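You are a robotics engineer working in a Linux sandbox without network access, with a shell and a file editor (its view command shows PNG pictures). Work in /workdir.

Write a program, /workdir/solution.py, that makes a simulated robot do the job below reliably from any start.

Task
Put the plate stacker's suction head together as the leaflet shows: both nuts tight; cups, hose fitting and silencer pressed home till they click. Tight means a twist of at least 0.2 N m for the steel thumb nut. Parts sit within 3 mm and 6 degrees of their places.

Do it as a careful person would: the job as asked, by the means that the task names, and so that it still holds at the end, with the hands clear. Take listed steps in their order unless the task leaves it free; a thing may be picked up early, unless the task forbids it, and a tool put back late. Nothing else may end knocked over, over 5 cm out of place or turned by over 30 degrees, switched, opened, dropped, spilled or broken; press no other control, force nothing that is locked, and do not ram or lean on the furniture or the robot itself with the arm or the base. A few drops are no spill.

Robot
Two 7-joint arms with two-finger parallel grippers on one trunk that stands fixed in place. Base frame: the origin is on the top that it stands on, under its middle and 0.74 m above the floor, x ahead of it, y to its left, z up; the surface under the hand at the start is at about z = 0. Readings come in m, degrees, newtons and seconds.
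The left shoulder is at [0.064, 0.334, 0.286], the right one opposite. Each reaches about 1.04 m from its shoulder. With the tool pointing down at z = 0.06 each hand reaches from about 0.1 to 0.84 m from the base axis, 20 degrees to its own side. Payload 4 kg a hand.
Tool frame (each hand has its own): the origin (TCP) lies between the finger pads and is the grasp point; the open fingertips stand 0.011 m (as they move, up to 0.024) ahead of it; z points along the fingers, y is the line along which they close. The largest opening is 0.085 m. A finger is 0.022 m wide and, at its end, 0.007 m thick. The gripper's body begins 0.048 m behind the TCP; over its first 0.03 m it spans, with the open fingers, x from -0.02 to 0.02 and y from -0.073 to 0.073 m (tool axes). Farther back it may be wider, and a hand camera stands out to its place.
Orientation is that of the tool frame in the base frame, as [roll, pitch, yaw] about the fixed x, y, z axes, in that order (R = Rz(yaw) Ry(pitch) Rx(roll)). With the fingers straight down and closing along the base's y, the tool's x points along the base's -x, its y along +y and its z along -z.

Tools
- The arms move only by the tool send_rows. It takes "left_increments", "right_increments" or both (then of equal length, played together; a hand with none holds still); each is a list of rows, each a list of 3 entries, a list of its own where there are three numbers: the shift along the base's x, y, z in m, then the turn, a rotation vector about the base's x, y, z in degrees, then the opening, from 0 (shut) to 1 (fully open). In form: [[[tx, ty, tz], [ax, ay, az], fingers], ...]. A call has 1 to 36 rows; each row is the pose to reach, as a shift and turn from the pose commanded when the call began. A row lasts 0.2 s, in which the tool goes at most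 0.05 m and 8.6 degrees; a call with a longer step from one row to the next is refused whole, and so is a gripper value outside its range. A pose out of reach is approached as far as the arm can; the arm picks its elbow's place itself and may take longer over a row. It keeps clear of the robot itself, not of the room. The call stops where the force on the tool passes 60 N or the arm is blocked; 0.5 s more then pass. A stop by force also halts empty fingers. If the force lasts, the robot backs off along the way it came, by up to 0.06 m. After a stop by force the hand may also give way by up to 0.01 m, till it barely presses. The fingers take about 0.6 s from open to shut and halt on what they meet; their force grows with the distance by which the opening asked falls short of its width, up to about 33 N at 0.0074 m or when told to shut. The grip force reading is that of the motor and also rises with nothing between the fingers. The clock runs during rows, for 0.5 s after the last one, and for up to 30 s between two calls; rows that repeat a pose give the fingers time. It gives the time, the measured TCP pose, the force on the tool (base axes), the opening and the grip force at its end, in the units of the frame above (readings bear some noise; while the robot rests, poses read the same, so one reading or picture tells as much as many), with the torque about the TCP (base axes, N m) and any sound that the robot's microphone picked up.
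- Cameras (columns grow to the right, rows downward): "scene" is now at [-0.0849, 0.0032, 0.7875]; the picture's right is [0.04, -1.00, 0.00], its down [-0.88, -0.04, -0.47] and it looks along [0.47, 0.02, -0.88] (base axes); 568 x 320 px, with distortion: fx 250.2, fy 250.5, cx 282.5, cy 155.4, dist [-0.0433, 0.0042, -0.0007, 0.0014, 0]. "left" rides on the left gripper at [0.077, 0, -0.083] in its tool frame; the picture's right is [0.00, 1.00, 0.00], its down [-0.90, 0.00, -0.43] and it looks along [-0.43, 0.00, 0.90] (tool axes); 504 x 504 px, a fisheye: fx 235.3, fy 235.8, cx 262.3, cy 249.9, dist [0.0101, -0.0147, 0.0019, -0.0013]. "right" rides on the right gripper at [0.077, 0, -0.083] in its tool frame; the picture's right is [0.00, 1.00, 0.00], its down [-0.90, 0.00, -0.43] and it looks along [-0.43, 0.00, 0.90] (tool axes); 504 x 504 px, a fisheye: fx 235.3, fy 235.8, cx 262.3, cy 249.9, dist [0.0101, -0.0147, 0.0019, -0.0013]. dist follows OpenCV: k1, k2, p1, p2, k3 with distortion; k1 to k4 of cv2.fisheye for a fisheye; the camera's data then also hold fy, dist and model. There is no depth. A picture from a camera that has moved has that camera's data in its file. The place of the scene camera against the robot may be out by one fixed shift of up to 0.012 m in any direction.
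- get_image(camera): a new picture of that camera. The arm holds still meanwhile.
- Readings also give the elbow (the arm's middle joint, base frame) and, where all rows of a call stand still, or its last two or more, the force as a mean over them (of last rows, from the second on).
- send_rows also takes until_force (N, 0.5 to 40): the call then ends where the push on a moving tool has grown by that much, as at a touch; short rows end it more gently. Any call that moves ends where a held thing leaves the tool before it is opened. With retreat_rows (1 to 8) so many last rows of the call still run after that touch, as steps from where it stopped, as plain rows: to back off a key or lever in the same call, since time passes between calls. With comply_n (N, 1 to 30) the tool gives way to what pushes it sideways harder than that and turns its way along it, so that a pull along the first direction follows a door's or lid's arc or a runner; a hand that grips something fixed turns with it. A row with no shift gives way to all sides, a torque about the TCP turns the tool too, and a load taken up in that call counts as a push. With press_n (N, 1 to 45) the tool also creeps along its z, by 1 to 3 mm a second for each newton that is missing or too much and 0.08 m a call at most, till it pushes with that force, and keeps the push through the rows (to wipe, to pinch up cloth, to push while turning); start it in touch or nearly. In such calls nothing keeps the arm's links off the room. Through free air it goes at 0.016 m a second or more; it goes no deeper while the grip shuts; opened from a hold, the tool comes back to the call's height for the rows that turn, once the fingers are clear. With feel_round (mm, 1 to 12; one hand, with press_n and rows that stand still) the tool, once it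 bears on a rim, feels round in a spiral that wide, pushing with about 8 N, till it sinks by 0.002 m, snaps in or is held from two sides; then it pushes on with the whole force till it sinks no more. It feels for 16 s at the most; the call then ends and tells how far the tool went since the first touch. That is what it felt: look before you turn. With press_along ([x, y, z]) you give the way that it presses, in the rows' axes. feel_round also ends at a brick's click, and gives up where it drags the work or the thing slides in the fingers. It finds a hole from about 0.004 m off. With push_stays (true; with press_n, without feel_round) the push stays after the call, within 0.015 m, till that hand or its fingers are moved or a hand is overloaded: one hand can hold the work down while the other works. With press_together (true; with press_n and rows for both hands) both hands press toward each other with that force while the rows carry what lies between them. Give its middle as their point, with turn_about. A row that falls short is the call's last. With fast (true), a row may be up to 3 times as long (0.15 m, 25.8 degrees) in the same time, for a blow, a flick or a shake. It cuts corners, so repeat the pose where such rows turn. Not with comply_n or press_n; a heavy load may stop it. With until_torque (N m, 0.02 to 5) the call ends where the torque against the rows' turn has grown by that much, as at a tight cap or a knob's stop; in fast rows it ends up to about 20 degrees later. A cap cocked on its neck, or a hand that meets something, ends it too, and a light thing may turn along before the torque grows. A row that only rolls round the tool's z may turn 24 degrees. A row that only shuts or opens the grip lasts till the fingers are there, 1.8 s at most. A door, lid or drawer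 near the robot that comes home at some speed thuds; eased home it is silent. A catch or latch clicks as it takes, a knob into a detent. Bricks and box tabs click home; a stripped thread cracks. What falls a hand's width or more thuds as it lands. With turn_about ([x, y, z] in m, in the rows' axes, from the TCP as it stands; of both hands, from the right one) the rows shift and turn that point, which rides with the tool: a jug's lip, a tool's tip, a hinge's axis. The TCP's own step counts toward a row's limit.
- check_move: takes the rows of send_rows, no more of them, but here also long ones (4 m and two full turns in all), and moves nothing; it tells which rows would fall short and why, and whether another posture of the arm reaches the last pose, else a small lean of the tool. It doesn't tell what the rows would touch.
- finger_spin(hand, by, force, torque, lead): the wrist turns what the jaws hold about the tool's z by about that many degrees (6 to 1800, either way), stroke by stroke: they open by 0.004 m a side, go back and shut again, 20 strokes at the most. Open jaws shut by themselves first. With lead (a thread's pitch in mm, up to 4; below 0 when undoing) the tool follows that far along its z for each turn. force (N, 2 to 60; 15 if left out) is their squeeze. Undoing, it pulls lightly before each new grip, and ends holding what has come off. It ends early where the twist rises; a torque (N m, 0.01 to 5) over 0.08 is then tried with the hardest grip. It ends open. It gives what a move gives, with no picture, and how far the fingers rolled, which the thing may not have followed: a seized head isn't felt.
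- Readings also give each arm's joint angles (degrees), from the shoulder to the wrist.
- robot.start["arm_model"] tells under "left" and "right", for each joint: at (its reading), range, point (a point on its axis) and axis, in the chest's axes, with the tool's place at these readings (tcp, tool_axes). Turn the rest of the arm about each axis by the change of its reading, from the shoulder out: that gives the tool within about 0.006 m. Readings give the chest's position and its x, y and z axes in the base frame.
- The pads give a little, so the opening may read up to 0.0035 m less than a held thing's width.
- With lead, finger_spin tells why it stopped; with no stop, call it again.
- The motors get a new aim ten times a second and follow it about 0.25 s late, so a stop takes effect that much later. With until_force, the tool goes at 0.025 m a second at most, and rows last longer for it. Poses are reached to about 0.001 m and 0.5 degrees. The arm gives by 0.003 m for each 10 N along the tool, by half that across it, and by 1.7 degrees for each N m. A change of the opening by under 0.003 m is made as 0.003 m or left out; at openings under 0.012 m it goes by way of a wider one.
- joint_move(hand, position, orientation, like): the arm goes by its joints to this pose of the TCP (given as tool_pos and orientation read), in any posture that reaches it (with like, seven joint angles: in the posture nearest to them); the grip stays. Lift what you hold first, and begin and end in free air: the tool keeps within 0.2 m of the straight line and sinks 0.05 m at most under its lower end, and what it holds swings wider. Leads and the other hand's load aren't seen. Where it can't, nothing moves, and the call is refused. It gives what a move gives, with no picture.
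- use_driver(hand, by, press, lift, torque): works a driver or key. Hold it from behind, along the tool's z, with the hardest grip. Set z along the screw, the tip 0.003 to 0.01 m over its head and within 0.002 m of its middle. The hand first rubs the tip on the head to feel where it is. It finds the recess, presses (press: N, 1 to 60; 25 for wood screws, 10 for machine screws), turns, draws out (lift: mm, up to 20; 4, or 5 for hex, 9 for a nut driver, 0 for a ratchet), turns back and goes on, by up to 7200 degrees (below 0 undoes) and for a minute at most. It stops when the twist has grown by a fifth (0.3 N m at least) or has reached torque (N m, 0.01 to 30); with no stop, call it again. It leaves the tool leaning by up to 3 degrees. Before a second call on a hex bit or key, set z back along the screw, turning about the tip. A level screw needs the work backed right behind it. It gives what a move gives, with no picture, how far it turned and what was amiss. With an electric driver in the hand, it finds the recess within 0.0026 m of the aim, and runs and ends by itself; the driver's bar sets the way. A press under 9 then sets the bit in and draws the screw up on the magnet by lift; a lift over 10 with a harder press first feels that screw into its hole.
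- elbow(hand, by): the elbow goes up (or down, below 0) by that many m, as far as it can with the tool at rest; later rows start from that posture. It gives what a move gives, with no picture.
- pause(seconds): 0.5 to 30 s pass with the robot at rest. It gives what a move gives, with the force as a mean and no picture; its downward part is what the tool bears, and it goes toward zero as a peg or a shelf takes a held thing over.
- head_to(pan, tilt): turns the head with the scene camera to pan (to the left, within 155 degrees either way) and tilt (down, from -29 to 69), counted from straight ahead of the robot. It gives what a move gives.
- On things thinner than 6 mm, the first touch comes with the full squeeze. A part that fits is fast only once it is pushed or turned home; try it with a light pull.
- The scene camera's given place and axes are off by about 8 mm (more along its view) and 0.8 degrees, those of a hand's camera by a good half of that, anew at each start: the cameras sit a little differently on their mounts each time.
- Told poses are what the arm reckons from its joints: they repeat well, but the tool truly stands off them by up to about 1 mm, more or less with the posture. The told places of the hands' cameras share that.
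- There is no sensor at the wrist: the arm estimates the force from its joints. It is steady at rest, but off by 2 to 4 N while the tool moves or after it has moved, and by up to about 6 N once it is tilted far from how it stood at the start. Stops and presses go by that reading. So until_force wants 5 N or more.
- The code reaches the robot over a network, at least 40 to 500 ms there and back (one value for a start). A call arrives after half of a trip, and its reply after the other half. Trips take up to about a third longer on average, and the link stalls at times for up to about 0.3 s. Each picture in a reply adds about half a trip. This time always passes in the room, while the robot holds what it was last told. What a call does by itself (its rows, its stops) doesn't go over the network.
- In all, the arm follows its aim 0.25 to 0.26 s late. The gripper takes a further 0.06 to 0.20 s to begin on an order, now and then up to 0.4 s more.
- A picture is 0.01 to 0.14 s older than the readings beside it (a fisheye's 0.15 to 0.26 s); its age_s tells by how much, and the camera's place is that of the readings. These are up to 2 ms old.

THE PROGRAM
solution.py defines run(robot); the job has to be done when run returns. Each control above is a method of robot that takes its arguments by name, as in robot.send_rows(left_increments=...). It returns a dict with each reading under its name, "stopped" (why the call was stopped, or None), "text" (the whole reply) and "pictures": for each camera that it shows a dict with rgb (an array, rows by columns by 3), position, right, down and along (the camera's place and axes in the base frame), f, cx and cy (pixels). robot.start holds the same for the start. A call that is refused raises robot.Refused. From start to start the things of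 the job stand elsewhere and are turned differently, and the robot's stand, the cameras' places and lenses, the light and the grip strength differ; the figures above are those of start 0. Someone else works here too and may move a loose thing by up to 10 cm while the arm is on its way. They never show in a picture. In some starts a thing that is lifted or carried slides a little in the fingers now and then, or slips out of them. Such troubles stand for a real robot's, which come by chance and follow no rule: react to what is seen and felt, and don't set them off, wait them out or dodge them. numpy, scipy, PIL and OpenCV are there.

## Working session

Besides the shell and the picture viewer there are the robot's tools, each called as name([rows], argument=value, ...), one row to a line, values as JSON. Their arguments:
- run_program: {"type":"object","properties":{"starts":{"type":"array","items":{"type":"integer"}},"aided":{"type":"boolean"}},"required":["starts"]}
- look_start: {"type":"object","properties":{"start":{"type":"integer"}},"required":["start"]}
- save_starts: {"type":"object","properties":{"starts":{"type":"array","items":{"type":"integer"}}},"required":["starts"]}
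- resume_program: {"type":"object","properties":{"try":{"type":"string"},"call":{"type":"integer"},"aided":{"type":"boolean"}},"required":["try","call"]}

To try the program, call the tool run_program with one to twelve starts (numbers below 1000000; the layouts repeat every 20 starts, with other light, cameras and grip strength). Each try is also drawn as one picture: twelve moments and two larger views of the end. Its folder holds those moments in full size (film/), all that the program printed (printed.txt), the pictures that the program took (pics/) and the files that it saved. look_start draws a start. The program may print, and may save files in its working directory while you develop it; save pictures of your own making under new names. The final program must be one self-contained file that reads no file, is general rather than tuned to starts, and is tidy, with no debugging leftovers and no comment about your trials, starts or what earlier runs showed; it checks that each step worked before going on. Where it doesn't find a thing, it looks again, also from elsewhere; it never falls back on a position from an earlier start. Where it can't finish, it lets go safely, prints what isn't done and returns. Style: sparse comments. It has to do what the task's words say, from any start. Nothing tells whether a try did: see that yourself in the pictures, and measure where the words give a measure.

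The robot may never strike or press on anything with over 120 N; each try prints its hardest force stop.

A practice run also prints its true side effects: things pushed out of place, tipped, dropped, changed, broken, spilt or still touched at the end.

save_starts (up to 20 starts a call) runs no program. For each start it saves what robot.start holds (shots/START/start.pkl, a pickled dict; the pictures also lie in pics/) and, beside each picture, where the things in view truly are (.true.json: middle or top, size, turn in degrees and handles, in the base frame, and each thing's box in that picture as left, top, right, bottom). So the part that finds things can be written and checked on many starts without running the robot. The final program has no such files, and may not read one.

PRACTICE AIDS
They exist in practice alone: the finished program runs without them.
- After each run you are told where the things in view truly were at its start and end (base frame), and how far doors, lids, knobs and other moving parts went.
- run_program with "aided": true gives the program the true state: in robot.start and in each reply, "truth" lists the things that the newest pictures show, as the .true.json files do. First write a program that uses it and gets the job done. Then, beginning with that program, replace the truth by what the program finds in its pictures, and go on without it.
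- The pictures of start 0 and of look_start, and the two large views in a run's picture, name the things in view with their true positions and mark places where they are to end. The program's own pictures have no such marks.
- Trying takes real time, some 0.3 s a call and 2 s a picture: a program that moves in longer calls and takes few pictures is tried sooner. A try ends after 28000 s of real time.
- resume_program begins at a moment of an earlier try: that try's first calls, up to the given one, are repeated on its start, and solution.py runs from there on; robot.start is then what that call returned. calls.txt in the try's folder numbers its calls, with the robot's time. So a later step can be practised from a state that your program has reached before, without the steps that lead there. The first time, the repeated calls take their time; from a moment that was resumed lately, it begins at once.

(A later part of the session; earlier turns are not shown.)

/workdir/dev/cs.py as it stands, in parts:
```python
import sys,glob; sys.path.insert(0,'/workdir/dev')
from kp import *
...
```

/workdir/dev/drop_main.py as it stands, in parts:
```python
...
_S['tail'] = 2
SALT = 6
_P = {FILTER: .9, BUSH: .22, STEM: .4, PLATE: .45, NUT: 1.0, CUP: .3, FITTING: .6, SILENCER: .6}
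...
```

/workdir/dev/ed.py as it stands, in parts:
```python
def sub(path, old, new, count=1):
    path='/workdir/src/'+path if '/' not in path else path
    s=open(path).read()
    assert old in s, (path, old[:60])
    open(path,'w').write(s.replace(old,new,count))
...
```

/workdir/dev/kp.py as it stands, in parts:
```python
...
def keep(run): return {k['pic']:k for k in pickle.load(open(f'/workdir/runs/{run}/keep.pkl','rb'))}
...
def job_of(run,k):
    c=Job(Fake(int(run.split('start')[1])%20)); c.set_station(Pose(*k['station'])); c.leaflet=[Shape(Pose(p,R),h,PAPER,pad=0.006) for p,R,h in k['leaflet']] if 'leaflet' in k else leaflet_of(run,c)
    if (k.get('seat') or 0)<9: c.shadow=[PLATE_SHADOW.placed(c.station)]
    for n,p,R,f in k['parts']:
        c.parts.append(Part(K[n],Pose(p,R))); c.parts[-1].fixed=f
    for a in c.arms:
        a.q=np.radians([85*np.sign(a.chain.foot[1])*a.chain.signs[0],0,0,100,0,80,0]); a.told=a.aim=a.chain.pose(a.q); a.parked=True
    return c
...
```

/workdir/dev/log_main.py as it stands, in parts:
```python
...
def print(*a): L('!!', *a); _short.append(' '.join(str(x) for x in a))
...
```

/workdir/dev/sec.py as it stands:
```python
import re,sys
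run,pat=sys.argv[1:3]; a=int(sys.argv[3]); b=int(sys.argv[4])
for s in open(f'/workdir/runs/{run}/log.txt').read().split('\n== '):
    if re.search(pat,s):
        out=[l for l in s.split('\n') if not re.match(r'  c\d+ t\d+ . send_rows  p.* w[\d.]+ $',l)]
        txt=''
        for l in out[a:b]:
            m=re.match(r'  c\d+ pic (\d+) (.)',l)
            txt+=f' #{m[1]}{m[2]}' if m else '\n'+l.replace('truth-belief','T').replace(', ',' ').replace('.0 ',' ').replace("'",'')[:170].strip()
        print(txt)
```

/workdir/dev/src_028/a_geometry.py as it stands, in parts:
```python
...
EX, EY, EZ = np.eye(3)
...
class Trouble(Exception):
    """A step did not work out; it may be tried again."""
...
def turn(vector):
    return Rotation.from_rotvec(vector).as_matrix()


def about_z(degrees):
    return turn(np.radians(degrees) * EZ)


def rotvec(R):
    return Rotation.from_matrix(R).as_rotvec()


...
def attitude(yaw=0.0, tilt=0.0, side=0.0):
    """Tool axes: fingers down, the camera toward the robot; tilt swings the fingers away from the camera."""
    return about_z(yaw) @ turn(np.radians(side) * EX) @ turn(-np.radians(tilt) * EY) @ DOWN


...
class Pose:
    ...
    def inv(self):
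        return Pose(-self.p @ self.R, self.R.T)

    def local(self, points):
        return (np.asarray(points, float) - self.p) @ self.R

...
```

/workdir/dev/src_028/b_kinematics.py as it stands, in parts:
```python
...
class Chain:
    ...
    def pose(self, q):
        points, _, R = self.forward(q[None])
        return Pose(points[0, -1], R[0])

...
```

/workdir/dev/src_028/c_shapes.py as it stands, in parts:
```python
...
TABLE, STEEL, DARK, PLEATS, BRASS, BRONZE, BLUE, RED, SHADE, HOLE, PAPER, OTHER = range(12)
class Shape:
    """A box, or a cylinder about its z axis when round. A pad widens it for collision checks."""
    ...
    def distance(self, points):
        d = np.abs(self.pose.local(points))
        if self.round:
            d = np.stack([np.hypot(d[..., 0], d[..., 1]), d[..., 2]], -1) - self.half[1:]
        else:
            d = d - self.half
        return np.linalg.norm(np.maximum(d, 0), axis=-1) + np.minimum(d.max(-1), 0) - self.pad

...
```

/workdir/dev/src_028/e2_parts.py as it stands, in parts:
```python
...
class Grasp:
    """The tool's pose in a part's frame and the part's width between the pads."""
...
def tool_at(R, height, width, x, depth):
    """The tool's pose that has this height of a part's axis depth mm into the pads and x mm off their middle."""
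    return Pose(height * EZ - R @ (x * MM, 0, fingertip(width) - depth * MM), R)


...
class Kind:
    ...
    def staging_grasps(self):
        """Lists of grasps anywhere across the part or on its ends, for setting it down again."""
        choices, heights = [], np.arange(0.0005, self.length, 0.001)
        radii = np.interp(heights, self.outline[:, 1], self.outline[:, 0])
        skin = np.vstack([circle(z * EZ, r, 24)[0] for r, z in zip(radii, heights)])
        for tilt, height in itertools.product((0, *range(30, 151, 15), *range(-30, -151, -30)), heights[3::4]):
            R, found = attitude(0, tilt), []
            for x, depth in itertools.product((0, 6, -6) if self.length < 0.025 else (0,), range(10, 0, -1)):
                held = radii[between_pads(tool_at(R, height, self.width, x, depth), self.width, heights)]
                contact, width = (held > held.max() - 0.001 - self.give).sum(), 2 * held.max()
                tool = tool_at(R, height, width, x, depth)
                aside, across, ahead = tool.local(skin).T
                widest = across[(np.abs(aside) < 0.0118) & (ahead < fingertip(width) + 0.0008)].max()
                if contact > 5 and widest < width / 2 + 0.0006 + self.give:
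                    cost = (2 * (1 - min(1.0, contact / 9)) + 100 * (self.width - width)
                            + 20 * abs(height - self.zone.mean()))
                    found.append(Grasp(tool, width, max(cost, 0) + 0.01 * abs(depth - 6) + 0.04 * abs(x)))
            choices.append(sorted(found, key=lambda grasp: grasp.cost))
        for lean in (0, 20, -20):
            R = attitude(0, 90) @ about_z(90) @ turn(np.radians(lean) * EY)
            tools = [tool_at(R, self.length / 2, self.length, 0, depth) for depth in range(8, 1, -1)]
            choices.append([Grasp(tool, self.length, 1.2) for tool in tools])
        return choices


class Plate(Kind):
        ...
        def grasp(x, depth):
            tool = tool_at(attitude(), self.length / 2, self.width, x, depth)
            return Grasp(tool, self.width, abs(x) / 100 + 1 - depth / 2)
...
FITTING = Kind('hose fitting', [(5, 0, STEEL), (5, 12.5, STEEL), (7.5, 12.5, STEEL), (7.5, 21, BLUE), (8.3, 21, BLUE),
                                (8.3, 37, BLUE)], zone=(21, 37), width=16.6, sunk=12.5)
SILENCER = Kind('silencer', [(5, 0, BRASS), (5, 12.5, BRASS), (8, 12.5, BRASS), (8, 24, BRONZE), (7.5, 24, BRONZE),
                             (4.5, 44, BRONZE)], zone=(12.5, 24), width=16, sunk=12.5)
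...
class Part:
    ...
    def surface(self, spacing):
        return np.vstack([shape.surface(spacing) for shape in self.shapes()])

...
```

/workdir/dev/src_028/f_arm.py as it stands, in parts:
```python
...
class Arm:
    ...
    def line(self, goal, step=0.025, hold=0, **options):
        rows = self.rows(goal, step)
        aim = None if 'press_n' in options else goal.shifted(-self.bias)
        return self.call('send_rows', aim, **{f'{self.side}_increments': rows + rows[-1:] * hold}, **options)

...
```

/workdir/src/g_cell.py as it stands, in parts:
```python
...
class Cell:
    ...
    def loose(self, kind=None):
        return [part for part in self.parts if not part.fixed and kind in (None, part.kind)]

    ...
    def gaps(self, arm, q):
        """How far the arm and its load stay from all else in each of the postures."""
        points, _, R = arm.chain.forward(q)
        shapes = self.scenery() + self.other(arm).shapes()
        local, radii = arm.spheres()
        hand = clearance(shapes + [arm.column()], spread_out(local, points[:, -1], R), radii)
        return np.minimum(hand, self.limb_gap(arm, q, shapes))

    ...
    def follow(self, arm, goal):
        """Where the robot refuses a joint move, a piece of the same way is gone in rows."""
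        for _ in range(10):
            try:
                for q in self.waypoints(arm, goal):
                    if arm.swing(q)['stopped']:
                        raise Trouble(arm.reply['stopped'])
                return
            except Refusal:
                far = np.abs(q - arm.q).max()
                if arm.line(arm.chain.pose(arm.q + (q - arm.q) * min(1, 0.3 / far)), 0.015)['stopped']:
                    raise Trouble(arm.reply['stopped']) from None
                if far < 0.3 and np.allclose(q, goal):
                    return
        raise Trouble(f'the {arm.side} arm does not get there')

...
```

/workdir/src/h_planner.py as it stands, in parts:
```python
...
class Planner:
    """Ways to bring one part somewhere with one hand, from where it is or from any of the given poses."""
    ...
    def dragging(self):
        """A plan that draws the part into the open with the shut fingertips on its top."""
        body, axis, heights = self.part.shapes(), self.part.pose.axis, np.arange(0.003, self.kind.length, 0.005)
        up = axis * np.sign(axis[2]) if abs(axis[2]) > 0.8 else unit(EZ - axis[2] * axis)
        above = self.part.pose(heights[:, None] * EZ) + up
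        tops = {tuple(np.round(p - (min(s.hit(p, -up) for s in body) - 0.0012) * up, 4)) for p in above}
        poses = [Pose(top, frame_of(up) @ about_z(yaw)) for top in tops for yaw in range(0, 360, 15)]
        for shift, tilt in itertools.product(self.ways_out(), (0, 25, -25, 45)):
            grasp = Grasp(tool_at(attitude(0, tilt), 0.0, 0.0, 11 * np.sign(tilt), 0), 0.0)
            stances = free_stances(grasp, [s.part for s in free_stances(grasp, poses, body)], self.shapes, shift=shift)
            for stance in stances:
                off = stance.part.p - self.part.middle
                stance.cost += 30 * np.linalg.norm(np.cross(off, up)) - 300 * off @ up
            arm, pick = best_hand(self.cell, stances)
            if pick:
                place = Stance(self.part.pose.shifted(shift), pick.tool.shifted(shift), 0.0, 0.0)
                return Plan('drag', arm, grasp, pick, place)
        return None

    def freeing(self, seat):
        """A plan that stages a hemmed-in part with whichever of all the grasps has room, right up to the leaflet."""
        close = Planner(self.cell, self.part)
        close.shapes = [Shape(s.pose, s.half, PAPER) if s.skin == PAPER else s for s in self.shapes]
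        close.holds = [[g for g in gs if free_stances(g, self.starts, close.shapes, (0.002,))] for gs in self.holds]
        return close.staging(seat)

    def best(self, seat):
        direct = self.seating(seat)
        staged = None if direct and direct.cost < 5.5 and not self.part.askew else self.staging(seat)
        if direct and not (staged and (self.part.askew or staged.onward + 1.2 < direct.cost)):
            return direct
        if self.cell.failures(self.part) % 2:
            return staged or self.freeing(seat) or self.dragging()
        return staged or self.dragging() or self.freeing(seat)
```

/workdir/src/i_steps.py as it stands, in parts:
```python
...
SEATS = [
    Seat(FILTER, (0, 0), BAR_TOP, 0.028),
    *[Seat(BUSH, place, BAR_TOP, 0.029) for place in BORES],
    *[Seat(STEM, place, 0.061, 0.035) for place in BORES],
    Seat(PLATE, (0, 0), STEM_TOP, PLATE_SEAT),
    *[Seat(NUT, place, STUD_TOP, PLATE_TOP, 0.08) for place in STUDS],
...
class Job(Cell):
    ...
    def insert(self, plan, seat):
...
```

```bash
cd /workdir && cat > /tmp/e.py <<'EOF'
import sys; sys.path.insert(0,'/workdir/dev')
from ed import *
f='h_planner.py'
sub(f,"""off = stance.part.p - self.part.middle
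                stance.cost += 30 * np.linalg.norm(np.cross(off, up)) - 300 * off @ up""","stance.cost += 100 * np.linalg.norm(np.cross(stance.part.p - self.part.middle, up))")
sub(f,"self.part.pose.axis, np.arange(0.003, self.kind.length, 0.005)","self.part.pose.axis, self.kind.length * np.array([0.4, 0.5, 0.6])")
sub(f,"""        close = Planner(self.cell, self.part)
        close.shapes = [Shape(s.pose, s.half, PAPER) if s.skin == PAPER else s for s in self.shapes]
""","""        close, points = Planner(self.cell, self.part), self.part.surface(0.004)
        close.shapes = [Shape(s.pose, s.half, PAPER, pad=min(s.distance(points).min() + s.pad, 0))
                        if s.skin == PAPER else s for s in self.shapes]
""")
f='e2_parts.py'
sub(f,"""        for lean in (0, 20, -20):
            R = attitude(0, 90) @ about_z(90) @ turn(np.radians(lean) * EY)
            tools = [tool_at(R, self.length / 2, self.length, 0, depth) for depth in range(8, 1, -1)]
            choices.append([Grasp(tool, self.length, 1.2) for tool in tools])
""","""        for x in (0, 6, -6):
            R = attitude(0, 90) @ about_z(90)
            tools = [tool_at(R, self.length / 2, self.length, x, depth) for depth in range(8, 1, -1)]
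            choices.append([Grasp(tool, self.length, 1.2 + abs(x) / 10) for tool in tools])
""")
f='g_cell.py'
sub(f,"""                far = np.abs(q - arm.q).max()
                if arm.line(arm.chain.pose(arm.q + (q - arm.q) * min(1, 0.3 / far)), 0.015)['stopped']:
                    raise Trouble(arm.reply['stopped']) from None
                if far < 0.3 and np.allclose(q, goal):
""","""                away = arm.told.inv() * arm.chain.pose(q)
                close = np.linalg.norm(away.p) < 0.1 and np.linalg.norm(rotvec(away.R)) < 0.3
                share = 1 if close else min(1, 0.3 / np.abs(q - arm.q).max())
                if arm.line(arm.chain.pose(arm.q + (q - arm.q) * share), 0.015)['stopped']:
                    raise Trouble(arm.reply['stopped']) from None
                if share == 1 and np.allclose(q, goal):
""")
EOF
python /tmp/e.py && ./build.sh && cat > dev/t_drag4.py <<'EOF'
import sys,time; sys.path.insert(0,'/workdir/dev')
from cs import *
for run,pic,kind in (('032_start804',171,FITTING),('032_start806',97,SILENCER),('032_start806',102,SILENCER)):
    k=keep(run)[pic]; job=job_of(run,k)
    part=job.loose(kind)[0]
    print(run,pic,np.round(job.station.local(part.middle)*1e3),np.round(part.pose.axis,2), round(job.leaflet[0].distance(part.surface(.004)).min()*1e3+6,1))
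    for name in ('staging','dragging','freeing'):
        t=time.time(); pl=getattr(Planner(job,part),name)(*[SEATS[k['seat']]][:name!='dragging'])
        print('  ',name,pl and (pl.aim,pl.arm.side,round(pl.grasp.width*1e3),round(pl.grasp.cost,1),np.round(job.station.local(pl.pick.part.p)*1e3),np.round(job.station.local(pl.pick.tool.p)*1e3),np.round(pl.pick.tool.axis,2),round(pl.pick.opening*1e3),round(job.gaps(pl.arm,pl.pick.q[None])[0]*1e3)),round(time.time()-t))
EOF
python dev/t_drag4.py; sed -n 252,267p runs/032_start811/log.txt | cut -c1-200
```

```text
032_start804 171 [217.  24.   8.] [-0.02 -1.   -0.  ] -1.0
   staging None 2
   dragging None 21
   freeing ('stage', 'right', 37, 1.2, array([217.,  42.,   8.]), array([206.,  24.,  27.]), array([ 0.5 , -0.01, -0.87]), 51, 29) 4
032_start806 97 [229.  91.   9.] [-0.07 -1.    0.  ] 0.5
   staging None 2
   dragging ('drag', 'right', 0, 0.0, array([229.,  91.,  18.]), array([224., 100.,  43.]), array([ 0.35, -0.61, -0.71]), 0, 5) 1
   freeing ('stage', 'right', 44, 1.8, array([231., 113.,   8.]), array([218.,  92.,  25.]), array([ 0.26, -0.02, -0.97]), 58, 28) 7
032_start806 102 [229.  92.   9.] [-0.06 -1.    0.  ] 0.5
   staging ('stage', 'right', 44, 1.8, array([231., 114.,   9.]), array([216.,  93.,  23.]), array([ 0.86, -0.06, -0.5 ]), 58, 30) 6
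   dragging ('drag', 'left', 0, 0.0, array([229.,  92.,  18.]), array([225.,  84.,  43.]), array([ 0.35,  0.61, -0.71]), 0, 3) 1
   freeing ('stage', 'right', 44, 1.8, array([231., 114.,   9.]), array([219.,  93.,  26.]), array([ 0.26, -0.02, -0.97]), 58, 28) 8
  c281 pic 65 right
   scanned [-129.3, 437.7, 0.0] [(' nut', [-104.0, 348.0, 13.0])]
  c286 pic 66 left
  c291 pic 67 right
  c293 pic 68 right
   examined thumb nut [-103.3, 349.7, 13.3] -> ('thumb nut', [-103.4, 349.7, 13.3], 'tilt', 90, '') truth-belief [-0.3, -0.1, -1.3] tilt 90
   plan left stage tilt 30 short 0.0 low -2.2 open 29 cost 5.8 onward 5.9 to [124.9, -57.8, 12.7] [0. 1. 0.]
  c294 t849 l send_rows  p[-151.5, 627.8, 342.2] F[0.0, 1.0, -1.0] w30.0 
  refused left joint_move was refused: it found no way there; nothing moved [-86.0, -0.0, -0.0, 100.0, -0.0, 80.0, 149.0] [-101.0, 58.0, -28.0, 129.0, 4.0, 57.0, 135.0]
  c298 t861 l send_rows  p[-141.5, 594.1, 212.7] F[0.0, 1.0, 0.0] w30.0 
  refused left joint_move was refused: it found no way there; nothing moved [-83.0, 17.0, 0.0, 109.0, -1.0, 73.0, 148.0] [-101.0, 58.0, -28.0, 129.0, 4.0, 57.0, 135.0]
  c299 t864 l send_rows  p[-134.2, 513.0, 117.4] F[0.0, 2.0, -0.0] w30.0 
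  refused left joint_move was refused: it found no way there; nothing moved [-83.0, 33.0, -1.0, 118.0, -3.0, 66.0, 149.0] [-101.0, 58.0, -28.0, 129.0, 4.0, 57.0, 135.0]
  c300 t866 l send_rows  p[-120.6, 417.5, 77.8] F[-1.0, 3.0, -0.0] w30.0 
  refused left joint_move was refused: it found no way there; nothing moved [-84.0, 47.0, -4.0, 125.0, -6.0, 61.0, 152.0] [-101.0, 58.0, -28.0, 129.0, 4.0, 57.0, 135.0]
  c301 t867 l send_rows  p[-112.0, 380.6, 75.7] F[0.0, 3.0, 0.0] w30.0 {'left hand out of reach, approached as far as the arm can': "row 3 (row 3: the arm would meet the robot's body; short by 0.003 m
```

```bash
cd /workdir && cat > /tmp/e.py <<'EOF'
import sys; sys.path.insert(0,'/workdir/dev')
from ed import *
f='h_planner.py'
sub(f,"""            return staged or self.freeing(seat) or self.dragging()
        return staged or self.dragging() or self.freeing(seat)
""","""            return staged or self.dragging() or self.freeing(seat)
        return staged or self.freeing(seat) or self.dragging()
""")
sub(f,"""    def best(self, seat):
""","""    def best(self, seat):
        \"\"\"Straight to the seat where that is handy. For a hemmed-in part the last two ways take turns.\"\"\"
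""")
EOF
python /tmp/e.py && sed -i 's/^SALT = 6/SALT = 7/' dev/drop_main.py && ./build.sh dev/log_main.py dev/drop_main.py && rm -rf dev/src_033 && cp -r src dev/src_033 && awk 'length>120' src/*.py
```

```text
(no output)
```

run_program(starts=[820,822,823,825,827,828,830,832,833,834,835,837], aided=true)

```text
start 820: the program ran to its end; ended at 2065 s after 830 calls; force stops 0; side effects: none; picture: runs/033_start820/film.png
truly, at the start (base frame, m): guide bush middle [0.324, 0.254, 0.009], turned -140.0 degrees; plunger stem middle [0.294, 0.203, 0.039], turned -90.0 degrees; guide bush middle [0.381, -0.035, 0.016], turned 134.0 degrees; plunger stem middle [0.294, 0.161, 0.039], turned -90.0 degrees; guide bush middle [0.136, 0.034, 0.016], turned 156.0 degrees; plunger stem middle [0.294, 0.119, 0.039], turned -90.0 degrees; guide bush middle [0.277, 0.301, 0.016], turned -57.0 degrees; plunger stem middle [0.294, 0.077, 0.039], turned -90.0 degrees; dust filter middle [0.406, -0.159, 0.019], turned 51.0 degrees; keeper plate middle [0.39, 0.12, 0.015], turned -90.0 degrees; suction cup middle [0.248, -0.357, 0.031], turned -90.0 degrees; suction cup middle [0.248, -0.399, 0.031], turned -90.0 degrees; suction cup middle [0.248, -0.441, 0.031], turned -90.0 degrees; suction cup middle [0.248, -0.483, 0.031], turned -90.0 degrees; steel thumb nut middle [0.116, -0.448, 0.008], turned -152.0 degrees; steel thumb nut middle [0.402, -0.34, 0.008], turned -108.0 degrees
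truly, at the end (base frame, m): plunger stem middle [0.273, -0.176, 0.068], turned -180.0 degrees; plunger stem middle [0.308, -0.104, 0.068], turned -74.0 degrees; keeper plate middle [0.29, -0.14, 0.069], turned -90.0 degrees; suction cup middle [0.308, -0.104, 0.102], turned -90.0 degrees; suction cup middle [0.307, -0.176, 0.102], turned -136.0 degrees; suction cup middle [0.273, -0.104, 0.102], turned 14.0 degrees; suction cup middle [0.273, -0.176, 0.102], turned -6.0 degrees; steel thumb nut middle [0.29, -0.218, 0.08], turned -75.0 degrees; steel thumb nut middle [0.29, -0.062, 0.08], turned -122.0 degrees; hose fitting middle [0.29, -0.021, 0.058], turned -113.0 degrees; silencer middle [0.29, -0.259, 0.062], turned -37.0 degrees
hose fitting: it slipped out of the fingers
The suction head is assembled. | t 2065 calls 830 real 2128 cpu 353
lost None

start 822: the program ran to its end; ended at 2372 s after 912 calls; force stops 0; side effects: none; picture: runs/033_start822/film.png
truly, at the start (base frame, m): guide bush middle [0.337, 0.045, 0.024], turned -88.0 degrees; plunger stem middle [0.294, 0.403, 0.039], turned -90.0 degrees; guide bush middle [0.381, 0.147, 0.016], turned -7.0 degrees; plunger stem middle [0.294, 0.361, 0.039], turned -90.0 degrees; guide bush middle [0.072, 0.227, 0.016], turned 50.0 degrees; plunger stem middle [0.294, 0.319, 0.039], turned -90.0 degrees; guide bush middle [0.181, 0.236, 0.016], turned 77.0 degrees; plunger stem middle [0.294, 0.277, 0.039], turned -90.0 degrees; dust filter middle [0.145, -0.223, 0.019], turned 153.0 degrees; keeper plate middle [0.39, 0.32, 0.015], turned -90.0 degrees; suction cup middle [0.248, -0.157, 0.031], turned -90.0 degrees; suction cup middle [0.248, -0.199, 0.031], turned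 -90.0 degrees; suction cup middle [0.248, -0.241, 0.031], turned -90.0 degrees; suction cup middle [0.264, -0.284, 0.031], turned -91.0 degrees; steel thumb nut middle [0.444, -0.254, 0.008], turned -159.0 degrees; steel thumb nut middle [0.09, -0.234, 0.008], turned 47.0 degrees
truly, at the end (base frame, m): plunger stem middle [0.273, 0.024, 0.068], turned -123.0 degrees; plunger stem middle [0.273, 0.096, 0.068], turned -105.0 degrees; guide bush middle [0.273, 0.024, 0.045], turned 127.0 degrees; guide bush middle [0.273, 0.096, 0.045], turned 9.0 degrees; keeper plate middle [0.29, 0.06, 0.069], turned -90.0 degrees; suction cup middle [0.306, 0.096, 0.102], turned -92.0 degrees; suction cup middle [0.273, 0.096, 0.102], turned 62.0 degrees; suction cup middle [0.307, 0.024, 0.102], turned -30.0 degrees; suction cup middle [0.273, 0.024, 0.102], turned -120.0 degrees; steel thumb nut middle [0.29, 0.138, 0.08], turned -96.0 degrees; steel thumb nut middle [0.29, -0.018, 0.08], turned 46.0 degrees; hose fitting middle [0.29, 0.179, 0.058], turned 67.0 degrees; silencer middle [0.29, -0.059, 0.062], turned -135.0 degrees
silencer: it slipped out of the fingers
The suction head is assembled. | t 2372 calls 911 real 2191 cpu 342
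lost None

start 823: the program ran to its end; ended at 2359 s after 890 calls; force stops 0; side effects: none; picture: runs/033_start823/film.png
truly, at the start (base frame, m): guide bush middle [0.153, 0.022, 0.016], turned -80.0 degrees; plunger stem middle [0.294, 0.203, 0.039], turned -90.0 degrees; guide bush middle [0.168, -0.078, 0.016], turned 171.0 degrees; plunger stem middle [0.294, 0.161, 0.039], turned -90.0 degrees; guide bush middle [0.433, -0.036, 0.016], turned 55.0 degrees; plunger stem middle [0.294, 0.119, 0.039], turned -90.0 degrees; guide bush middle [0.337, -0.016, 0.024], turned 82.0 degrees; plunger stem middle [0.294, 0.077, 0.039], turned -90.0 degrees; dust filter middle [0.167, -0.196, 0.019], turned 36.0 degrees; keeper plate middle [0.39, 0.12, 0.015], turned -90.0 degrees; suction cup middle [0.248, -0.357, 0.031], turned -90.0 degrees; suction cup middle [0.248, -0.399, 0.031], turned -90.0 degrees; suction cup middle [0.248, -0.441, 0.031], turned -90.0 degrees; suction cup middle [0.248, -0.483, 0.031], turned -90.0 degrees; steel thumb nut middle [0.462, -0.103, 0.008], turned 102.0 degrees; steel thumb nut middle [0.36, -0.405, 0.008], turned 124.0 degrees
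truly, at the end (base frame, m): plunger stem middle [0.273, -0.176, 0.068], turned -129.0 degrees; guide bush middle [0.307, -0.177, 0.045], turned 143.0 degrees; plunger stem middle [0.307, -0.177, 0.068], turned -60.0 degrees; dust filter middle [0.289, -0.141, 0.047], turned 66.0 degrees; keeper plate middle [0.289, -0.14, 0.069], turned -90.0 degrees; suction cup middle [0.306, -0.105, 0.102], turned -90.0 degrees; suction cup middle [0.307, -0.177, 0.102], turned -90.0 degrees; suction cup middle [0.273, -0.105, 0.102], turned -180.0 degrees; suction cup middle [0.273, -0.176, 0.102], turned -60.0 degrees; steel thumb nut middle [0.29, -0.062, 0.08], turned 132.0 degrees; steel thumb nut middle [0.29, -0.218, 0.08], turned -153.0 degrees; hose fitting middle [0.29, -0.021, 0.058], turned 7.0 degrees; silencer middle [0.29, -0.259, 0.062], turned 91.0 degrees; small positive plate middle [0.305, 0.827, 0.058], turned 90.0 degrees; red bus bar middle [0.21, 0.88, 0.008], turned -90.0 degrees
silencer: it slipped out of the fingers
The suction head is assembled. | t 2359 calls 887 real 2237 cpu 395
lost None

start 825: the program ran to its end; ended at 2124 s after 797 calls; force stops 0; side effects: none; picture: runs/033_start825/film.png
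truly, at the start (base frame, m): guide bush middle [0.189, 0.161, 0.016], turned -175.0 degrees; plunger stem middle [0.294, 0.403, 0.039], turned -90.0 degrees; guide bush middle [0.332, 0.464, 0.016], turned 125.0 degrees; plunger stem middle [0.294, 0.361, 0.039], turned -90.0 degrees; guide bush middle [0.373, 0.122, 0.016], turned -31.0 degrees; plunger stem middle [0.294, 0.319, 0.039], turned -90.0 degrees; guide bush middle [0.379, 0.191, 0.016], turned 37.0 degrees; plunger stem middle [0.294, 0.277, 0.039], turned -90.0 degrees; dust filter middle [0.482, -0.187, 0.019], turned 21.0 degrees; keeper plate middle [0.39, 0.32, 0.015], turned -90.0 degrees; suction cup middle [0.248, -0.157, 0.031], turned -90.0 degrees; suction cup middle [0.248, -0.199, 0.031], turned -90.0 degrees; suction cup middle [0.248, -0.241, 0.031], turned -90.0 degrees; suction cup middle [0.248, -0.283, 0.031], turned -90.0 degrees; steel thumb nut middle [0.478, 0.072, 0.008], turned -40.0 degrees; steel thumb nut middle [0.406, -0.028, 0.008], turned -64.0 degrees
truly, at the end (base frame, m): plunger stem middle [0.307, 0.024, 0.068], turned -180.0 degrees; plunger stem middle [0.307, 0.096, 0.068], turned -150.0 degrees; keeper plate middle [0.291, 0.059, 0.069], turned -90.0 degrees; suction cup middle [0.307, 0.096, 0.102], turned -49.0 degrees; suction cup middle [0.307, 0.024, 0.102], turned 0.0 degrees; suction cup middle [0.273, 0.096, 0.102], turned -45.0 degrees; suction cup middle [0.274, 0.024, 0.102], turned 0.0 degrees; steel thumb nut middle [0.29, -0.018, 0.08], turned 61.0 degrees; steel thumb nut middle [0.29, 0.138, 0.08], turned -75.0 degrees; hose fitting middle [0.29, 0.179, 0.058], turned 67.0 degrees; silencer middle [0.29, -0.059, 0.062], turned -107.0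 degrees
silencer: it slipped out of the fingers
The suction head is assembled. | t 2123 calls 795 real 1750 cpu 214
lost None

start 827: the program ran to its end; ended at 2300 s after 863 calls; force stops 0; side effects: none; picture: runs/033_start827/film.png
truly, at the start (base frame, m): guide bush middle [0.12, -0.14, 0.009], turned 109.0 degrees; plunger stem middle [0.194, 0.103, 0.039], turned -90.0 degrees; guide bush middle [-0.005, -0.084, 0.016], turned 87.0 degrees; plunger stem middle [0.194, 0.061, 0.039], turned -90.0 degrees; guide bush middle [0.141, -0.219, 0.024], turned -82.0 degrees; plunger stem middle [0.194, 0.019, 0.039], turned -90.0 degrees; guide bush middle [0.054, -0.195, 0.016], turned -111.0 degrees; plunger stem middle [0.194, -0.023, 0.039], turned -90.0 degrees; dust filter middle [0.324, -0.168, 0.019], turned 148.0 degrees; keeper plate middle [0.29, 0.02, 0.015], turned -90.0 degrees; suction cup middle [0.166, -0.455, 0.031], turned -92.0 degrees; suction cup middle [0.148, -0.499, 0.031], turned -90.0 degrees; suction cup middle [0.148, -0.541, 0.031], turned -90.0 degrees; suction cup middle [0.162, -0.586, 0.031], turned -86.0 degrees; steel thumb nut middle [-0.009, -0.229, 0.008], turned 27.0 degrees; steel thumb nut middle [0.059, -0.588, 0.008], turned -114.0 degrees
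truly, at the end (base frame, m): guide bush middle [0.207, -0.276, 0.045], turned 157.0 degrees; plunger stem middle [0.173, -0.276, 0.068], turned -30.0 degrees; plunger stem middle [0.173, -0.204, 0.068], turned -166.0 degrees; guide bush middle [0.207, -0.204, 0.045], turned -38.0 degrees; plunger stem middle [0.207, -0.276, 0.068], turned -149.0 degrees; plunger stem middle [0.207, -0.204, 0.068], turned -120.0 degrees; dust filter middle [0.19, -0.24, 0.047], turned 75.0 degrees; keeper plate middle [0.19, -0.24, 0.069], turned -90.0 degrees; suction cup middle [0.207, -0.204, 0.102], turned 163.0 degrees; suction cup middle [0.207, -0.276, 0.102], turned 75.0 degrees; suction cup middle [0.173, -0.204, 0.102], turned -30.0 degrees; suction cup middle [0.173, -0.276, 0.102], turned 14.0 degrees; steel thumb nut middle [0.19, -0.162, 0.08], turned 10.0 degrees; steel thumb nut middle [0.19, -0.318, 0.08], turned -123.0 degrees; hose fitting middle [0.19, -0.121, 0.058], turned -23.0 degrees; silencer middle [0.19, -0.359, 0.062], turned 101.0 degrees
silencer: it slipped out of the fingers
The suction head is assembled. | t 2300 calls 862 real 2063 cpu 311
lost None

start 828: the program ran to its end; ended at 454 s after 225 calls; force stops 0; side effects: none; picture: runs/033_start828/film.png
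truly, at the start (base frame, m): guide bush middle [0.039, 0.211, 0.016], turned 52.0 degrees; plunger stem middle [0.244, 0.353, 0.039], turned -90.0 degrees; guide bush middle [0.371, 0.088, 0.016], turned 144.0 degrees; plunger stem middle [0.244, 0.311, 0.039], turned -90.0 degrees; guide bush middle [0.13, 0.043, 0.016], turned 36.0 degrees; plunger stem middle [0.244, 0.269, 0.039], turned -90.0 degrees; guide bush middle [0.32, 0.058, 0.016], turned -145.0 degrees; plunger stem middle [0.244, 0.227, 0.039], turned -90.0 degrees; dust filter middle [0.331, -0.102, 0.019], turned 153.0 degrees; keeper plate middle [0.34, 0.27, 0.015], turned -90.0 degrees; suction cup middle [0.198, -0.207, 0.031], turned -90.0 degrees; suction cup middle [0.198, -0.249, 0.031], turned -90.0 degrees; suction cup middle [0.198, -0.291, 0.031], turned -90.0 degrees; suction cup middle [0.198, -0.333, 0.031], turned -90.0 degrees; steel thumb nut middle [0.479, -0.347, 0.008], turned -76.0 degrees; steel thumb nut middle [0.317, -0.266, 0.008], turned -156.0 degrees
truly, at the end (base frame, m): guide bush middle [0.052, 0.036, 0.009], turned -83.0 degrees; guide bush middle [0.223, 0.046, 0.045], turned 174.0 degrees; plunger stem middle [0.244, 0.311, 0.039], turned -90.0 degrees; guide bush middle [0.257, -0.026, 0.045], turned 37.0 degrees; guide bush middle [0.257, 0.046, 0.045], turned -176.0 degrees; plunger stem middle [0.244, 0.227, 0.039], turned -90.0 degrees; dust filter middle [0.241, 0.009, 0.047], turned 172.0 degrees; keeper plate middle [0.34, 0.27, 0.015], turned -90.0 degrees; suction cup middle [0.198, -0.207, 0.031], turned -90.0 degrees; suction cup middle [0.198, -0.249, 0.031], turned -90.0 degrees; suction cup middle [0.198, -0.291, 0.031], turned -90.0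 degrees; suction cup middle [0.198, -0.333, 0.031], turned -90.0 degrees; steel thumb nut middle [0.479, -0.347, 0.008], turned -76.0 degrees; steel thumb nut middle [0.317, -0.266, 0.008], turned -156.0 degrees; hose fitting middle [0.279, -0.456, 0.008], turned -5.0 degrees; silencer middle [0.153, -0.28, 0.008], turned 145.0 degrees
Stopped: DEV lost.
Not done: guide bush, plunger stem, plunger stem, plunger stem, plunger stem, keeper plate, thumb nut, thumb nut, suction cup, suction cup, suction cup, suction cup, hose fitting, silencer. | t 454 calls 225 real 474 cpu 63
lost ['guide bush']

start 830: the program ran to its end; ended at 2485 s after 963 calls; force stops 0; side effects: none; picture: runs/033_start830/film.png
truly, at the start (base frame, m): guide bush middle [0.038, 0.249, 0.016], turned -35.0 degrees; plunger stem middle [0.244, 0.253, 0.039], turned -90.0 degrees; guide bush middle [0.35, -0.007, 0.016], turned -96.0 degrees; plunger stem middle [0.244, 0.211, 0.039], turned -90.0 degrees; guide bush middle [0.433, 0.01, 0.016], turned -39.0 degrees; plunger stem middle [0.244, 0.169, 0.039], turned -90.0 degrees; guide bush middle [0.347, -0.059, 0.016], turned 100.0 degrees; plunger stem middle [0.244, 0.127, 0.039], turned -90.0 degrees; dust filter middle [0.435, -0.233, 0.019], turned -154.0 degrees; keeper plate middle [0.34, 0.17, 0.015], turned -90.0 degrees; suction cup middle [0.198, -0.307, 0.031], turned -90.0 degrees; suction cup middle [0.198, -0.349, 0.031], turned -90.0 degrees; suction cup middle [0.198, -0.391, 0.031], turned -90.0 degrees; suction cup middle [0.198, -0.433, 0.031], turned -90.0 degrees; steel thumb nut middle [0.103, -0.247, 0.008], turned -8.0 degrees; steel thumb nut middle [0.367, -0.12, 0.008], turned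 -133.0 degrees
truly, at the end (base frame, m): keeper plate middle [0.24, -0.089, 0.069], turned -90.0 degrees; suction cup middle [0.257, -0.054, 0.102], turned -75.0 degrees; suction cup middle [0.257, -0.126, 0.102], turned -30.0 degrees; suction cup middle [0.223, -0.054, 0.102], turned -90.0 degrees; suction cup middle [0.223, -0.125, 0.102], turned -15.0 degrees; steel thumb nut middle [0.24, -0.168, 0.08], turned -19.0 degrees; steel thumb nut middle [0.24, -0.012, 0.08], turned -125.0 degrees; hose fitting middle [0.24, 0.029, 0.058], turned 23.0 degrees; silencer middle [0.24, -0.209, 0.062], turned 29.0 degrees; red bus bar middle [0.16, 0.93, 0.008], turned -90.0 degrees
silencer: it slipped out of the fingers
The suction head is assembled. | t 2485 calls 963 real 2433 cpu 472
lost None

start 832: the program ran to its end; ended at 2064 s after 883 calls; force stops 0; side effects: none; picture: runs/033_start832/film.png
truly, at the start (base frame, m): guide bush middle [0.167, 0.268, 0.016], turned -122.0 degrees; plunger stem middle [0.294, 0.303, 0.039], turned -90.0 degrees; guide bush middle [0.159, 0.165, 0.016], turned -128.0 degrees; plunger stem middle [0.294, 0.261, 0.039], turned -90.0 degrees; guide bush middle [0.448, 0.4, 0.016], turned 133.0 degrees; plunger stem middle [0.294, 0.219, 0.039], turned -90.0 degrees; guide bush middle [0.402, -0.002, 0.016], turned -92.0 degrees; plunger stem middle [0.294, 0.177, 0.039], turned -90.0 degrees; dust filter middle [0.195, -0.093, 0.019], turned -38.0 degrees; keeper plate middle [0.39, 0.22, 0.015], turned -90.0 degrees; suction cup middle [0.248, -0.257, 0.031], turned -90.0 degrees; suction cup middle [0.248, -0.299, 0.031], turned -90.0 degrees; suction cup middle [0.248, -0.341, 0.031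], turned -90.0 degrees; suction cup middle [0.248, -0.383, 0.031], turned -90.0 degrees; steel thumb nut middle [0.383, -0.137, 0.008], turned 171.0 degrees; steel thumb nut middle [0.457, -0.222, 0.008], turned -39.0 degrees
truly, at the end (base frame, m): keeper plate middle [0.29, -0.041, 0.069], turned -90.0 degrees; suction cup middle [0.307, -0.004, 0.102], turned -135.0 degrees; suction cup middle [0.307, -0.076, 0.102], turned -47.0 degrees; suction cup middle [0.273, -0.004, 0.102], turned -132.0 degrees; suction cup middle [0.273, -0.076, 0.102], turned 36.0 degrees; steel thumb nut middle [0.29, -0.118, 0.08], turned 51.0 degrees; steel thumb nut middle [0.29, 0.038, 0.08], turned -54.0 degrees; hose fitting middle [0.29, 0.079, 0.058], turned 142.0 degrees; silencer middle [0.29, -0.159, 0.062], turned -60.0 degrees
suction cup: it slipped out of the fingers
The suction head is assembled. | t 2064 calls 883 real 1911 cpu 278
lost None

start 833: the program ran to its end; ended at 2244 s after 964 calls; force stops 0; side effects: none; picture: runs/033_start833/film.png
truly, at the start (base frame, m): guide bush middle [0.486, 0.179, 0.016], turned -75.0 degrees; plunger stem middle [0.294, 0.303, 0.039], turned -90.0 degrees; guide bush middle [0.411, -0.094, 0.016], turned -79.0 degrees; plunger stem middle [0.294, 0.261, 0.039], turned -90.0 degrees; guide bush middle [0.321, 0.376, 0.016], turned 103.0 degrees; plunger stem middle [0.294, 0.219, 0.039], turned -90.0 degrees; guide bush middle [0.133, 0.258, 0.016], turned -148.0 degrees; plunger stem middle [0.294, 0.177, 0.039], turned -90.0 degrees; dust filter middle [0.333, -0.5, 0.019], turned 23.0 degrees; keeper plate middle [0.39, 0.22, 0.015], turned -90.0 degrees; suction cup middle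 [0.248, -0.257, 0.031], turned -90.0 degrees; suction cup middle [0.248, -0.299, 0.031], turned -90.0 degrees; suction cup middle [0.248, -0.341, 0.031], turned -90.0 degrees; suction cup middle [0.248, -0.383, 0.031], turned -90.0 degrees; steel thumb nut middle [0.195, -0.167, 0.008], turned -33.0 degrees; steel thumb nut middle [0.384, -0.221, 0.008], turned -112.0 degrees
truly, at the end (base frame, m): plunger stem middle [0.307, -0.077, 0.068], turned 18.0 degrees; plunger stem middle [0.308, -0.004, 0.068], turned -122.0 degrees; keeper plate middle [0.29, -0.04, 0.069], turned -90.0 degrees; suction cup middle [0.308, -0.004, 0.102], turned -105.0 degrees; suction cup middle [0.307, -0.077, 0.102], turned -105.0 degrees; suction cup middle [0.273, -0.004, 0.102], turned 0.0 degrees; suction cup middle [0.273, -0.076, 0.102], turned 28.0 degrees; steel thumb nut middle [0.29, 0.038, 0.08], turned 61.0 degrees; steel thumb nut middle [0.29, -0.118, 0.08], turned -15.0 degrees; hose fitting middle [0.29, 0.079, 0.058], turned 127.0 degrees; silencer middle [0.29, -0.159, 0.062], turned -89.0 degrees
silencer: it slipped out of the fingers
The suction head is assembled. | t 2244 calls 956 real 2126 cpu 331
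lost None

start 834: the program ran to its end; ended at 2551 s after 1014 calls; force stops 0; side effects: none; picture: runs/033_start834/film.png
truly, at the start (base frame, m): guide bush middle [0.124, -0.096, 0.016], turned 55.0 degrees; plunger stem middle [0.294, 0.203, 0.039], turned -90.0 degrees; guide bush middle [0.185, -0.085, 0.016], turned 101.0 degrees; plunger stem middle [0.294, 0.161, 0.039], turned -90.0 degrees; guide bush middle [0.208, 0.319, 0.016], turned 106.0 degrees; plunger stem middle [0.294, 0.119, 0.039], turned -90.0 degrees; guide bush middle [0.447, 0.224, 0.016], turned -96.0 degrees; plunger stem middle [0.294, 0.077, 0.039], turned -90.0 degrees; dust filter middle [0.204, -0.416, 0.019], turned 51.0 degrees; keeper plate middle [0.39, 0.12, 0.015], turned -90.0 degrees; suction cup middle [0.248, -0.357, 0.031], turned -90.0 degrees; suction cup middle [0.248, -0.399, 0.031], turned -90.0 degrees; suction cup middle [0.248, -0.441, 0.031], turned -90.0 degrees; suction cup middle [0.248, -0.483, 0.031], turned -90.0 degrees; steel thumb nut middle [0.06, -0.469, 0.008], turned -89.0 degrees; steel thumb nut middle [0.417, -0.265, 0.008], turned 173.0 degrees
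truly, at the end (base frame, m): plunger stem middle [0.274, -0.175, 0.068], turned -180.0 degrees; plunger stem middle [0.273, -0.104, 0.068], turned -105.0 degrees; guide bush middle [0.273, -0.176, 0.045], turned 105.0 degrees; plunger stem middle [0.308, -0.176, 0.068], turned -90.0 degrees; guide bush middle [0.273, -0.104, 0.045], turned -158.0 degrees; dust filter middle [0.289, -0.141, 0.047], turned -15.0 degrees; keeper plate middle [0.29, -0.139, 0.069], turned -90.0 degrees; suction cup middle [0.308, -0.104, 0.102], turned -135.0 degrees; suction cup middle [0.308, -0.176, 0.102], turned -90.0 degrees; suction cup middle [0.273, -0.104, 0.102], turned -150.0 degrees; suction cup middle [0.274, -0.175, 0.102], turned 60.0 degrees; steel thumb nut middle [0.29, -0.218, 0.08], turned 93.0 degrees; steel thumb nut middle [0.29, -0.062, 0.08], turned -140.0 degrees; hose fitting middle [0.29, -0.021, 0.058], turned 67.0 degrees; silencer middle [0.29, -0.259, 0.062], turned 151.0 degrees
silencer: it slipped out of the fingers
The suction head is assembled. | t 2550 calls 1012 real 2168 cpu 320
lost None

start 835: the program ran to its end; ended at 2220 s after 813 calls; force stops 0; side effects: none; picture: runs/033_start835/film.png
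truly, at the start (base frame, m): guide bush middle [0.296, 0.362, 0.016], turned -100.0 degrees; plunger stem middle [0.244, 0.253, 0.039], turned -90.0 degrees; guide bush middle [0.436, 0.161, 0.016], turned 174.0 degrees; plunger stem middle [0.244, 0.211, 0.039], turned -90.0 degrees; guide bush middle [0.319, -0.019, 0.016], turned -127.0 degrees; plunger stem middle [0.244, 0.169, 0.039], turned -90.0 degrees; guide bush middle [0.357, -0.147, 0.016], turned -21.0 degrees; plunger stem middle [0.244, 0.127, 0.039], turned -90.0 degrees; dust filter middle [0.377, -0.236, 0.019], turned -179.0 degrees; keeper plate middle [0.34, 0.17, 0.015], turned -90.0 degrees; suction cup middle [0.198, -0.307, 0.031], turned -90.0 degrees; suction cup middle [0.198, -0.349, 0.031], turned -90.0 degrees; suction cup middle [0.198, -0.391, 0.031], turned -90.0 degrees; suction cup middle [0.198, -0.433, 0.031], turned -90.0 degrees; steel thumb nut middle [0.078, -0.249, 0.008], turned 123.0 degrees; steel thumb nut middle [0.388, -0.393, 0.008], turned 174.0 degrees
truly, at the end (base frame, m): plunger stem middle [0.223, -0.127, 0.068], turned -59.0 degrees; plunger stem middle [0.223, -0.054, 0.068], turned -60.0 degrees; plunger stem middle [0.257, -0.126, 0.068], turned -155.0 degrees; plunger stem middle [0.257, -0.055, 0.068], turned -116.0 degrees; keeper plate middle [0.239, -0.09, 0.069], turned -90.0 degrees; suction cup middle [0.257, -0.055, 0.102], turned -105.0 degrees; suction cup middle [0.257, -0.126, 0.102], turned -90.0 degrees; suction cup middle [0.223, -0.054, 0.102], turned -128.0 degrees; suction cup middle [0.223, -0.127, 0.102], turned -87.0 degrees; steel thumb nut middle [0.24, -0.012, 0.08], turned 11.0 degrees; steel thumb nut middle [0.24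, -0.168, 0.08], turned -93.0 degrees; hose fitting middle [0.24, 0.029, 0.058], turned 22.0 degrees; silencer middle [0.24, -0.209, 0.062], turned 16.0 degrees
silencer: it slipped out of the fingers
The suction head is assembled. | t 2220 calls 811 real 2025 cpu 267
lost None

start 837: the program ran to its end; ended at 1835 s after 817 calls; force stops 0; side effects: none; picture: runs/033_start837/film.png
truly, at the start (base frame, m): guide bush middle [0.176, 0.196, 0.016], turned -30.0 degrees; plunger stem middle [0.244, 0.453, 0.039], turned -90.0 degrees; guide bush middle [0.291, 0.082, 0.024], turned 105.0 degrees; plunger stem middle [0.244, 0.411, 0.039], turned -90.0 degrees; guide bush middle [0.131, -0.015, 0.016], turned 37.0 degrees; plunger stem middle [0.244, 0.369, 0.039], turned -90.0 degrees; guide bush middle [0.394, 0.106, 0.016], turned 131.0 degrees; plunger stem middle [0.244, 0.327, 0.039], turned -90.0 degrees; dust filter middle [0.33, 0.133, 0.019], turned -23.0 degrees; keeper plate middle [0.34, 0.37, 0.015], turned -90.0 degrees; suction cup middle [0.198, -0.107, 0.031], turned -90.0 degrees; suction cup middle [0.198, -0.149, 0.031], turned -90.0 degrees; suction cup middle [0.198, -0.191, 0.031], turned -90.0 degrees; suction cup middle [0.198, -0.233, 0.031], turned -90.0 degrees; steel thumb nut middle [0.42, 0.048, 0.008], turned -81.0 degrees; steel thumb nut middle [0.393, -0.292, 0.008], turned 105.0 degrees
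truly, at the end (base frame, m): plunger stem middle [0.257, 0.074, 0.068], turned -166.0 degrees; guide bush middle [0.257, 0.074, 0.045], turned 125.0 degrees; plunger stem middle [0.258, 0.146, 0.068], turned -60.0 degrees; keeper plate middle [0.24, 0.111, 0.07], turned -91.0 degrees; suction cup middle [0.258, 0.146, 0.102], turned -92.0 degrees; suction cup middle [0.257, 0.074, 0.102], turned -91.0 degrees; suction cup middle [0.223, 0.146, 0.102], turned 1.0 degrees; suction cup middle [0.223, 0.074, 0.102], turned -90.0 degrees; steel thumb nut middle [0.24, 0.188, 0.08], turned -152.0 degrees; steel thumb nut middle [0.393, -0.292, 0.008], turned 105.0 degrees; hose fitting middle [0.24, 0.229, 0.058], turned -156.0 degrees; silencer middle [0.24, -0.009, 0.062], turned 12.0 degrees
silencer: it slipped out of the fingers
The suction head is assembled. | t 1835 calls 813 real 1616 cpu 279
lost ['thumb nut']
```

```bash
cd /workdir; python dev/sec.py 033_start828 'FAILED' 0 90 | cut -c1-190; echo ------; python dev/sec.py 033_start837 'FAILED' 0 120 | cut -c1-190; grep -c "## DROP" runs/033*/log.txt | tr '\n' ' '
```

```text
guide bush [-17 -36 29.0] cpu 30
plan right seat tilt 15 short 2.4 low 21.8 open 36 cost 1.5 #28r
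measured guide bush [-202.2 201.7 15.8] tilt 0 share 0.82  T [1.3 -0.8 0.2] tilt 0
plan right seat tilt 15 short 2.4 low 21.8 open 36 cost 1.4
c156 t271 r send_rows {until_force: 10} p[-198.7 197.4 47.8] F[1 1 2.0] w36.4
## DROP guide bush 0.71 [-11.8 -33.5 162.1]
!! guide bush: it slipped out of the fingers #29r
shows False 0.2 [-1.2 -0.6 2.2] T [34.1 -0.1 0.0] tilt 0 #30r #31r #32r #33r
examined guide bush [-188.1 25.5 9.8] -> None T [0.2 0.4 -0.8] tilt 83 #34l #35l #36l
examined silencer [-86.8 -289.8 8.8] -> (silencer [-86.8 -289.8 8.8] tilt 90 ) T [-0.1 -0.4 -0.8] tilt 90
scanned [-11.8 -33.3 0.0] [] #37l
scanned [-11.8 -33.3 0.0] [] #38l
scanned [0.1 -100 0.0] [] #39l
scanned [-0.1 100 0.0] [] #40l
scanned [-139.9 -100.2 0.0] [] #41l
scanned [150.1 -99.8 0.0] [] #42l
scanned [-140.1 99.8 0.0] [] #43l
scanned [149.9 100.2 0.0] [] #44l
scanned [0.4 -300 0.0] [] #45l
scanned [-299.9 -100.4 0.0] [] #46l
scanned [-139.6 -300.2 0.0] [] #47l
scanned [150.4 -299.8 0.0] [] #48l
scanned [-300.1 99.6 0.0] [] #49l
scanned [300.1 -99.6 0.0] [] #50l
scanned [-0.4 300 0.0] [] #51l
scanned [299.9 100.4 0.0] []
## FAILED guide bush
!! Stopped: DEV lost.
!! Not done: guide bush plunger stem plunger stem plunger stem plunger stem keeper plate thumb nut thumb nut suction cup suction cup suction cup suction cup hose fitting

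------

thumb nut [0 -78 80.0] cpu 114 #67r #68r #69r #70r
examined thumb nut [10.1 -87.8 64.7] -> None T [-10.2 165.9 15.3] tilt 0 #71r #72r #73r
examined thumb nut [14.2 56.8 113.0] -> (thumb nut [-0 77.5 80.3] tilt 0 ) T [-0.1 0.6 -0.3] tilt 0
scanned [0.5 -78 0.0] [( nut [-0 78 80.0])]
plan right seat tilt 0 short 0 low 4.5 open 39 cost 0.2 #74r
measured thumb nut [0.1 77.6 80.5] tilt 0 share 0.87  T [-0.2 0.5 -0.5] tilt 0
plan right seat tilt 0 short 0 low 4.5 open 39 cost 0.1
c428 t1020 r send_rows {until_force: 10} p[0.2 77.7 101.8] F[-1 -2 1.0] w39.1
!! thumb nut: it slipped out of the fingers #75r
scanned [0.4 76.9 0.0] [] #76r
scanned [0.4 76.9 0.0] [] #77r
scanned [-0.7 100 0.0] [] #78r
scanned [-140.7 99.1 0.0] [] #79r
scanned [149.3 101 0.0] [] #80r
scanned [0.7 -100 0.0] [] #81r
scanned [-2 300 0.0] [] #82r
scanned [-139.3 -100.9 0.0] [] #83r #84r #85r #86r
examined thumb nut [24.4 -86.1 64.8] -> None T [-24.5 164.2 15.2] tilt 0
scanned [150.7 -99 0.0] [] #87r
scanned [-142 299.1 0.0] [] #88r
scanned [148 301 0.0] [] #89r
scanned [299.3 102 0.0] [] #90r
scanned [-300.7 98 0.0] [] #91r
scanned [300.7 -98 0.0] [] #92r
scanned [-299.3 -102 0.0] [] #93r
scanned [298 302 0.0] []
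## FAILED thumb nut
runs/033_start820/log.txt:10 runs/033_start822/log.txt:12 runs/033_start823/log.txt:10 runs/033_start825/log.txt:8 runs/033_start827/log.txt:8 runs/033_start828/log.txt:2 runs/033_start830/log.txt:9 runs/033_start832/log.txt:9 runs/033_start833/log.txt:8 runs/033_start834/log.txt:11 runs/033_start835/log.txt:9 runs/033_start837/log.txt:8 
```

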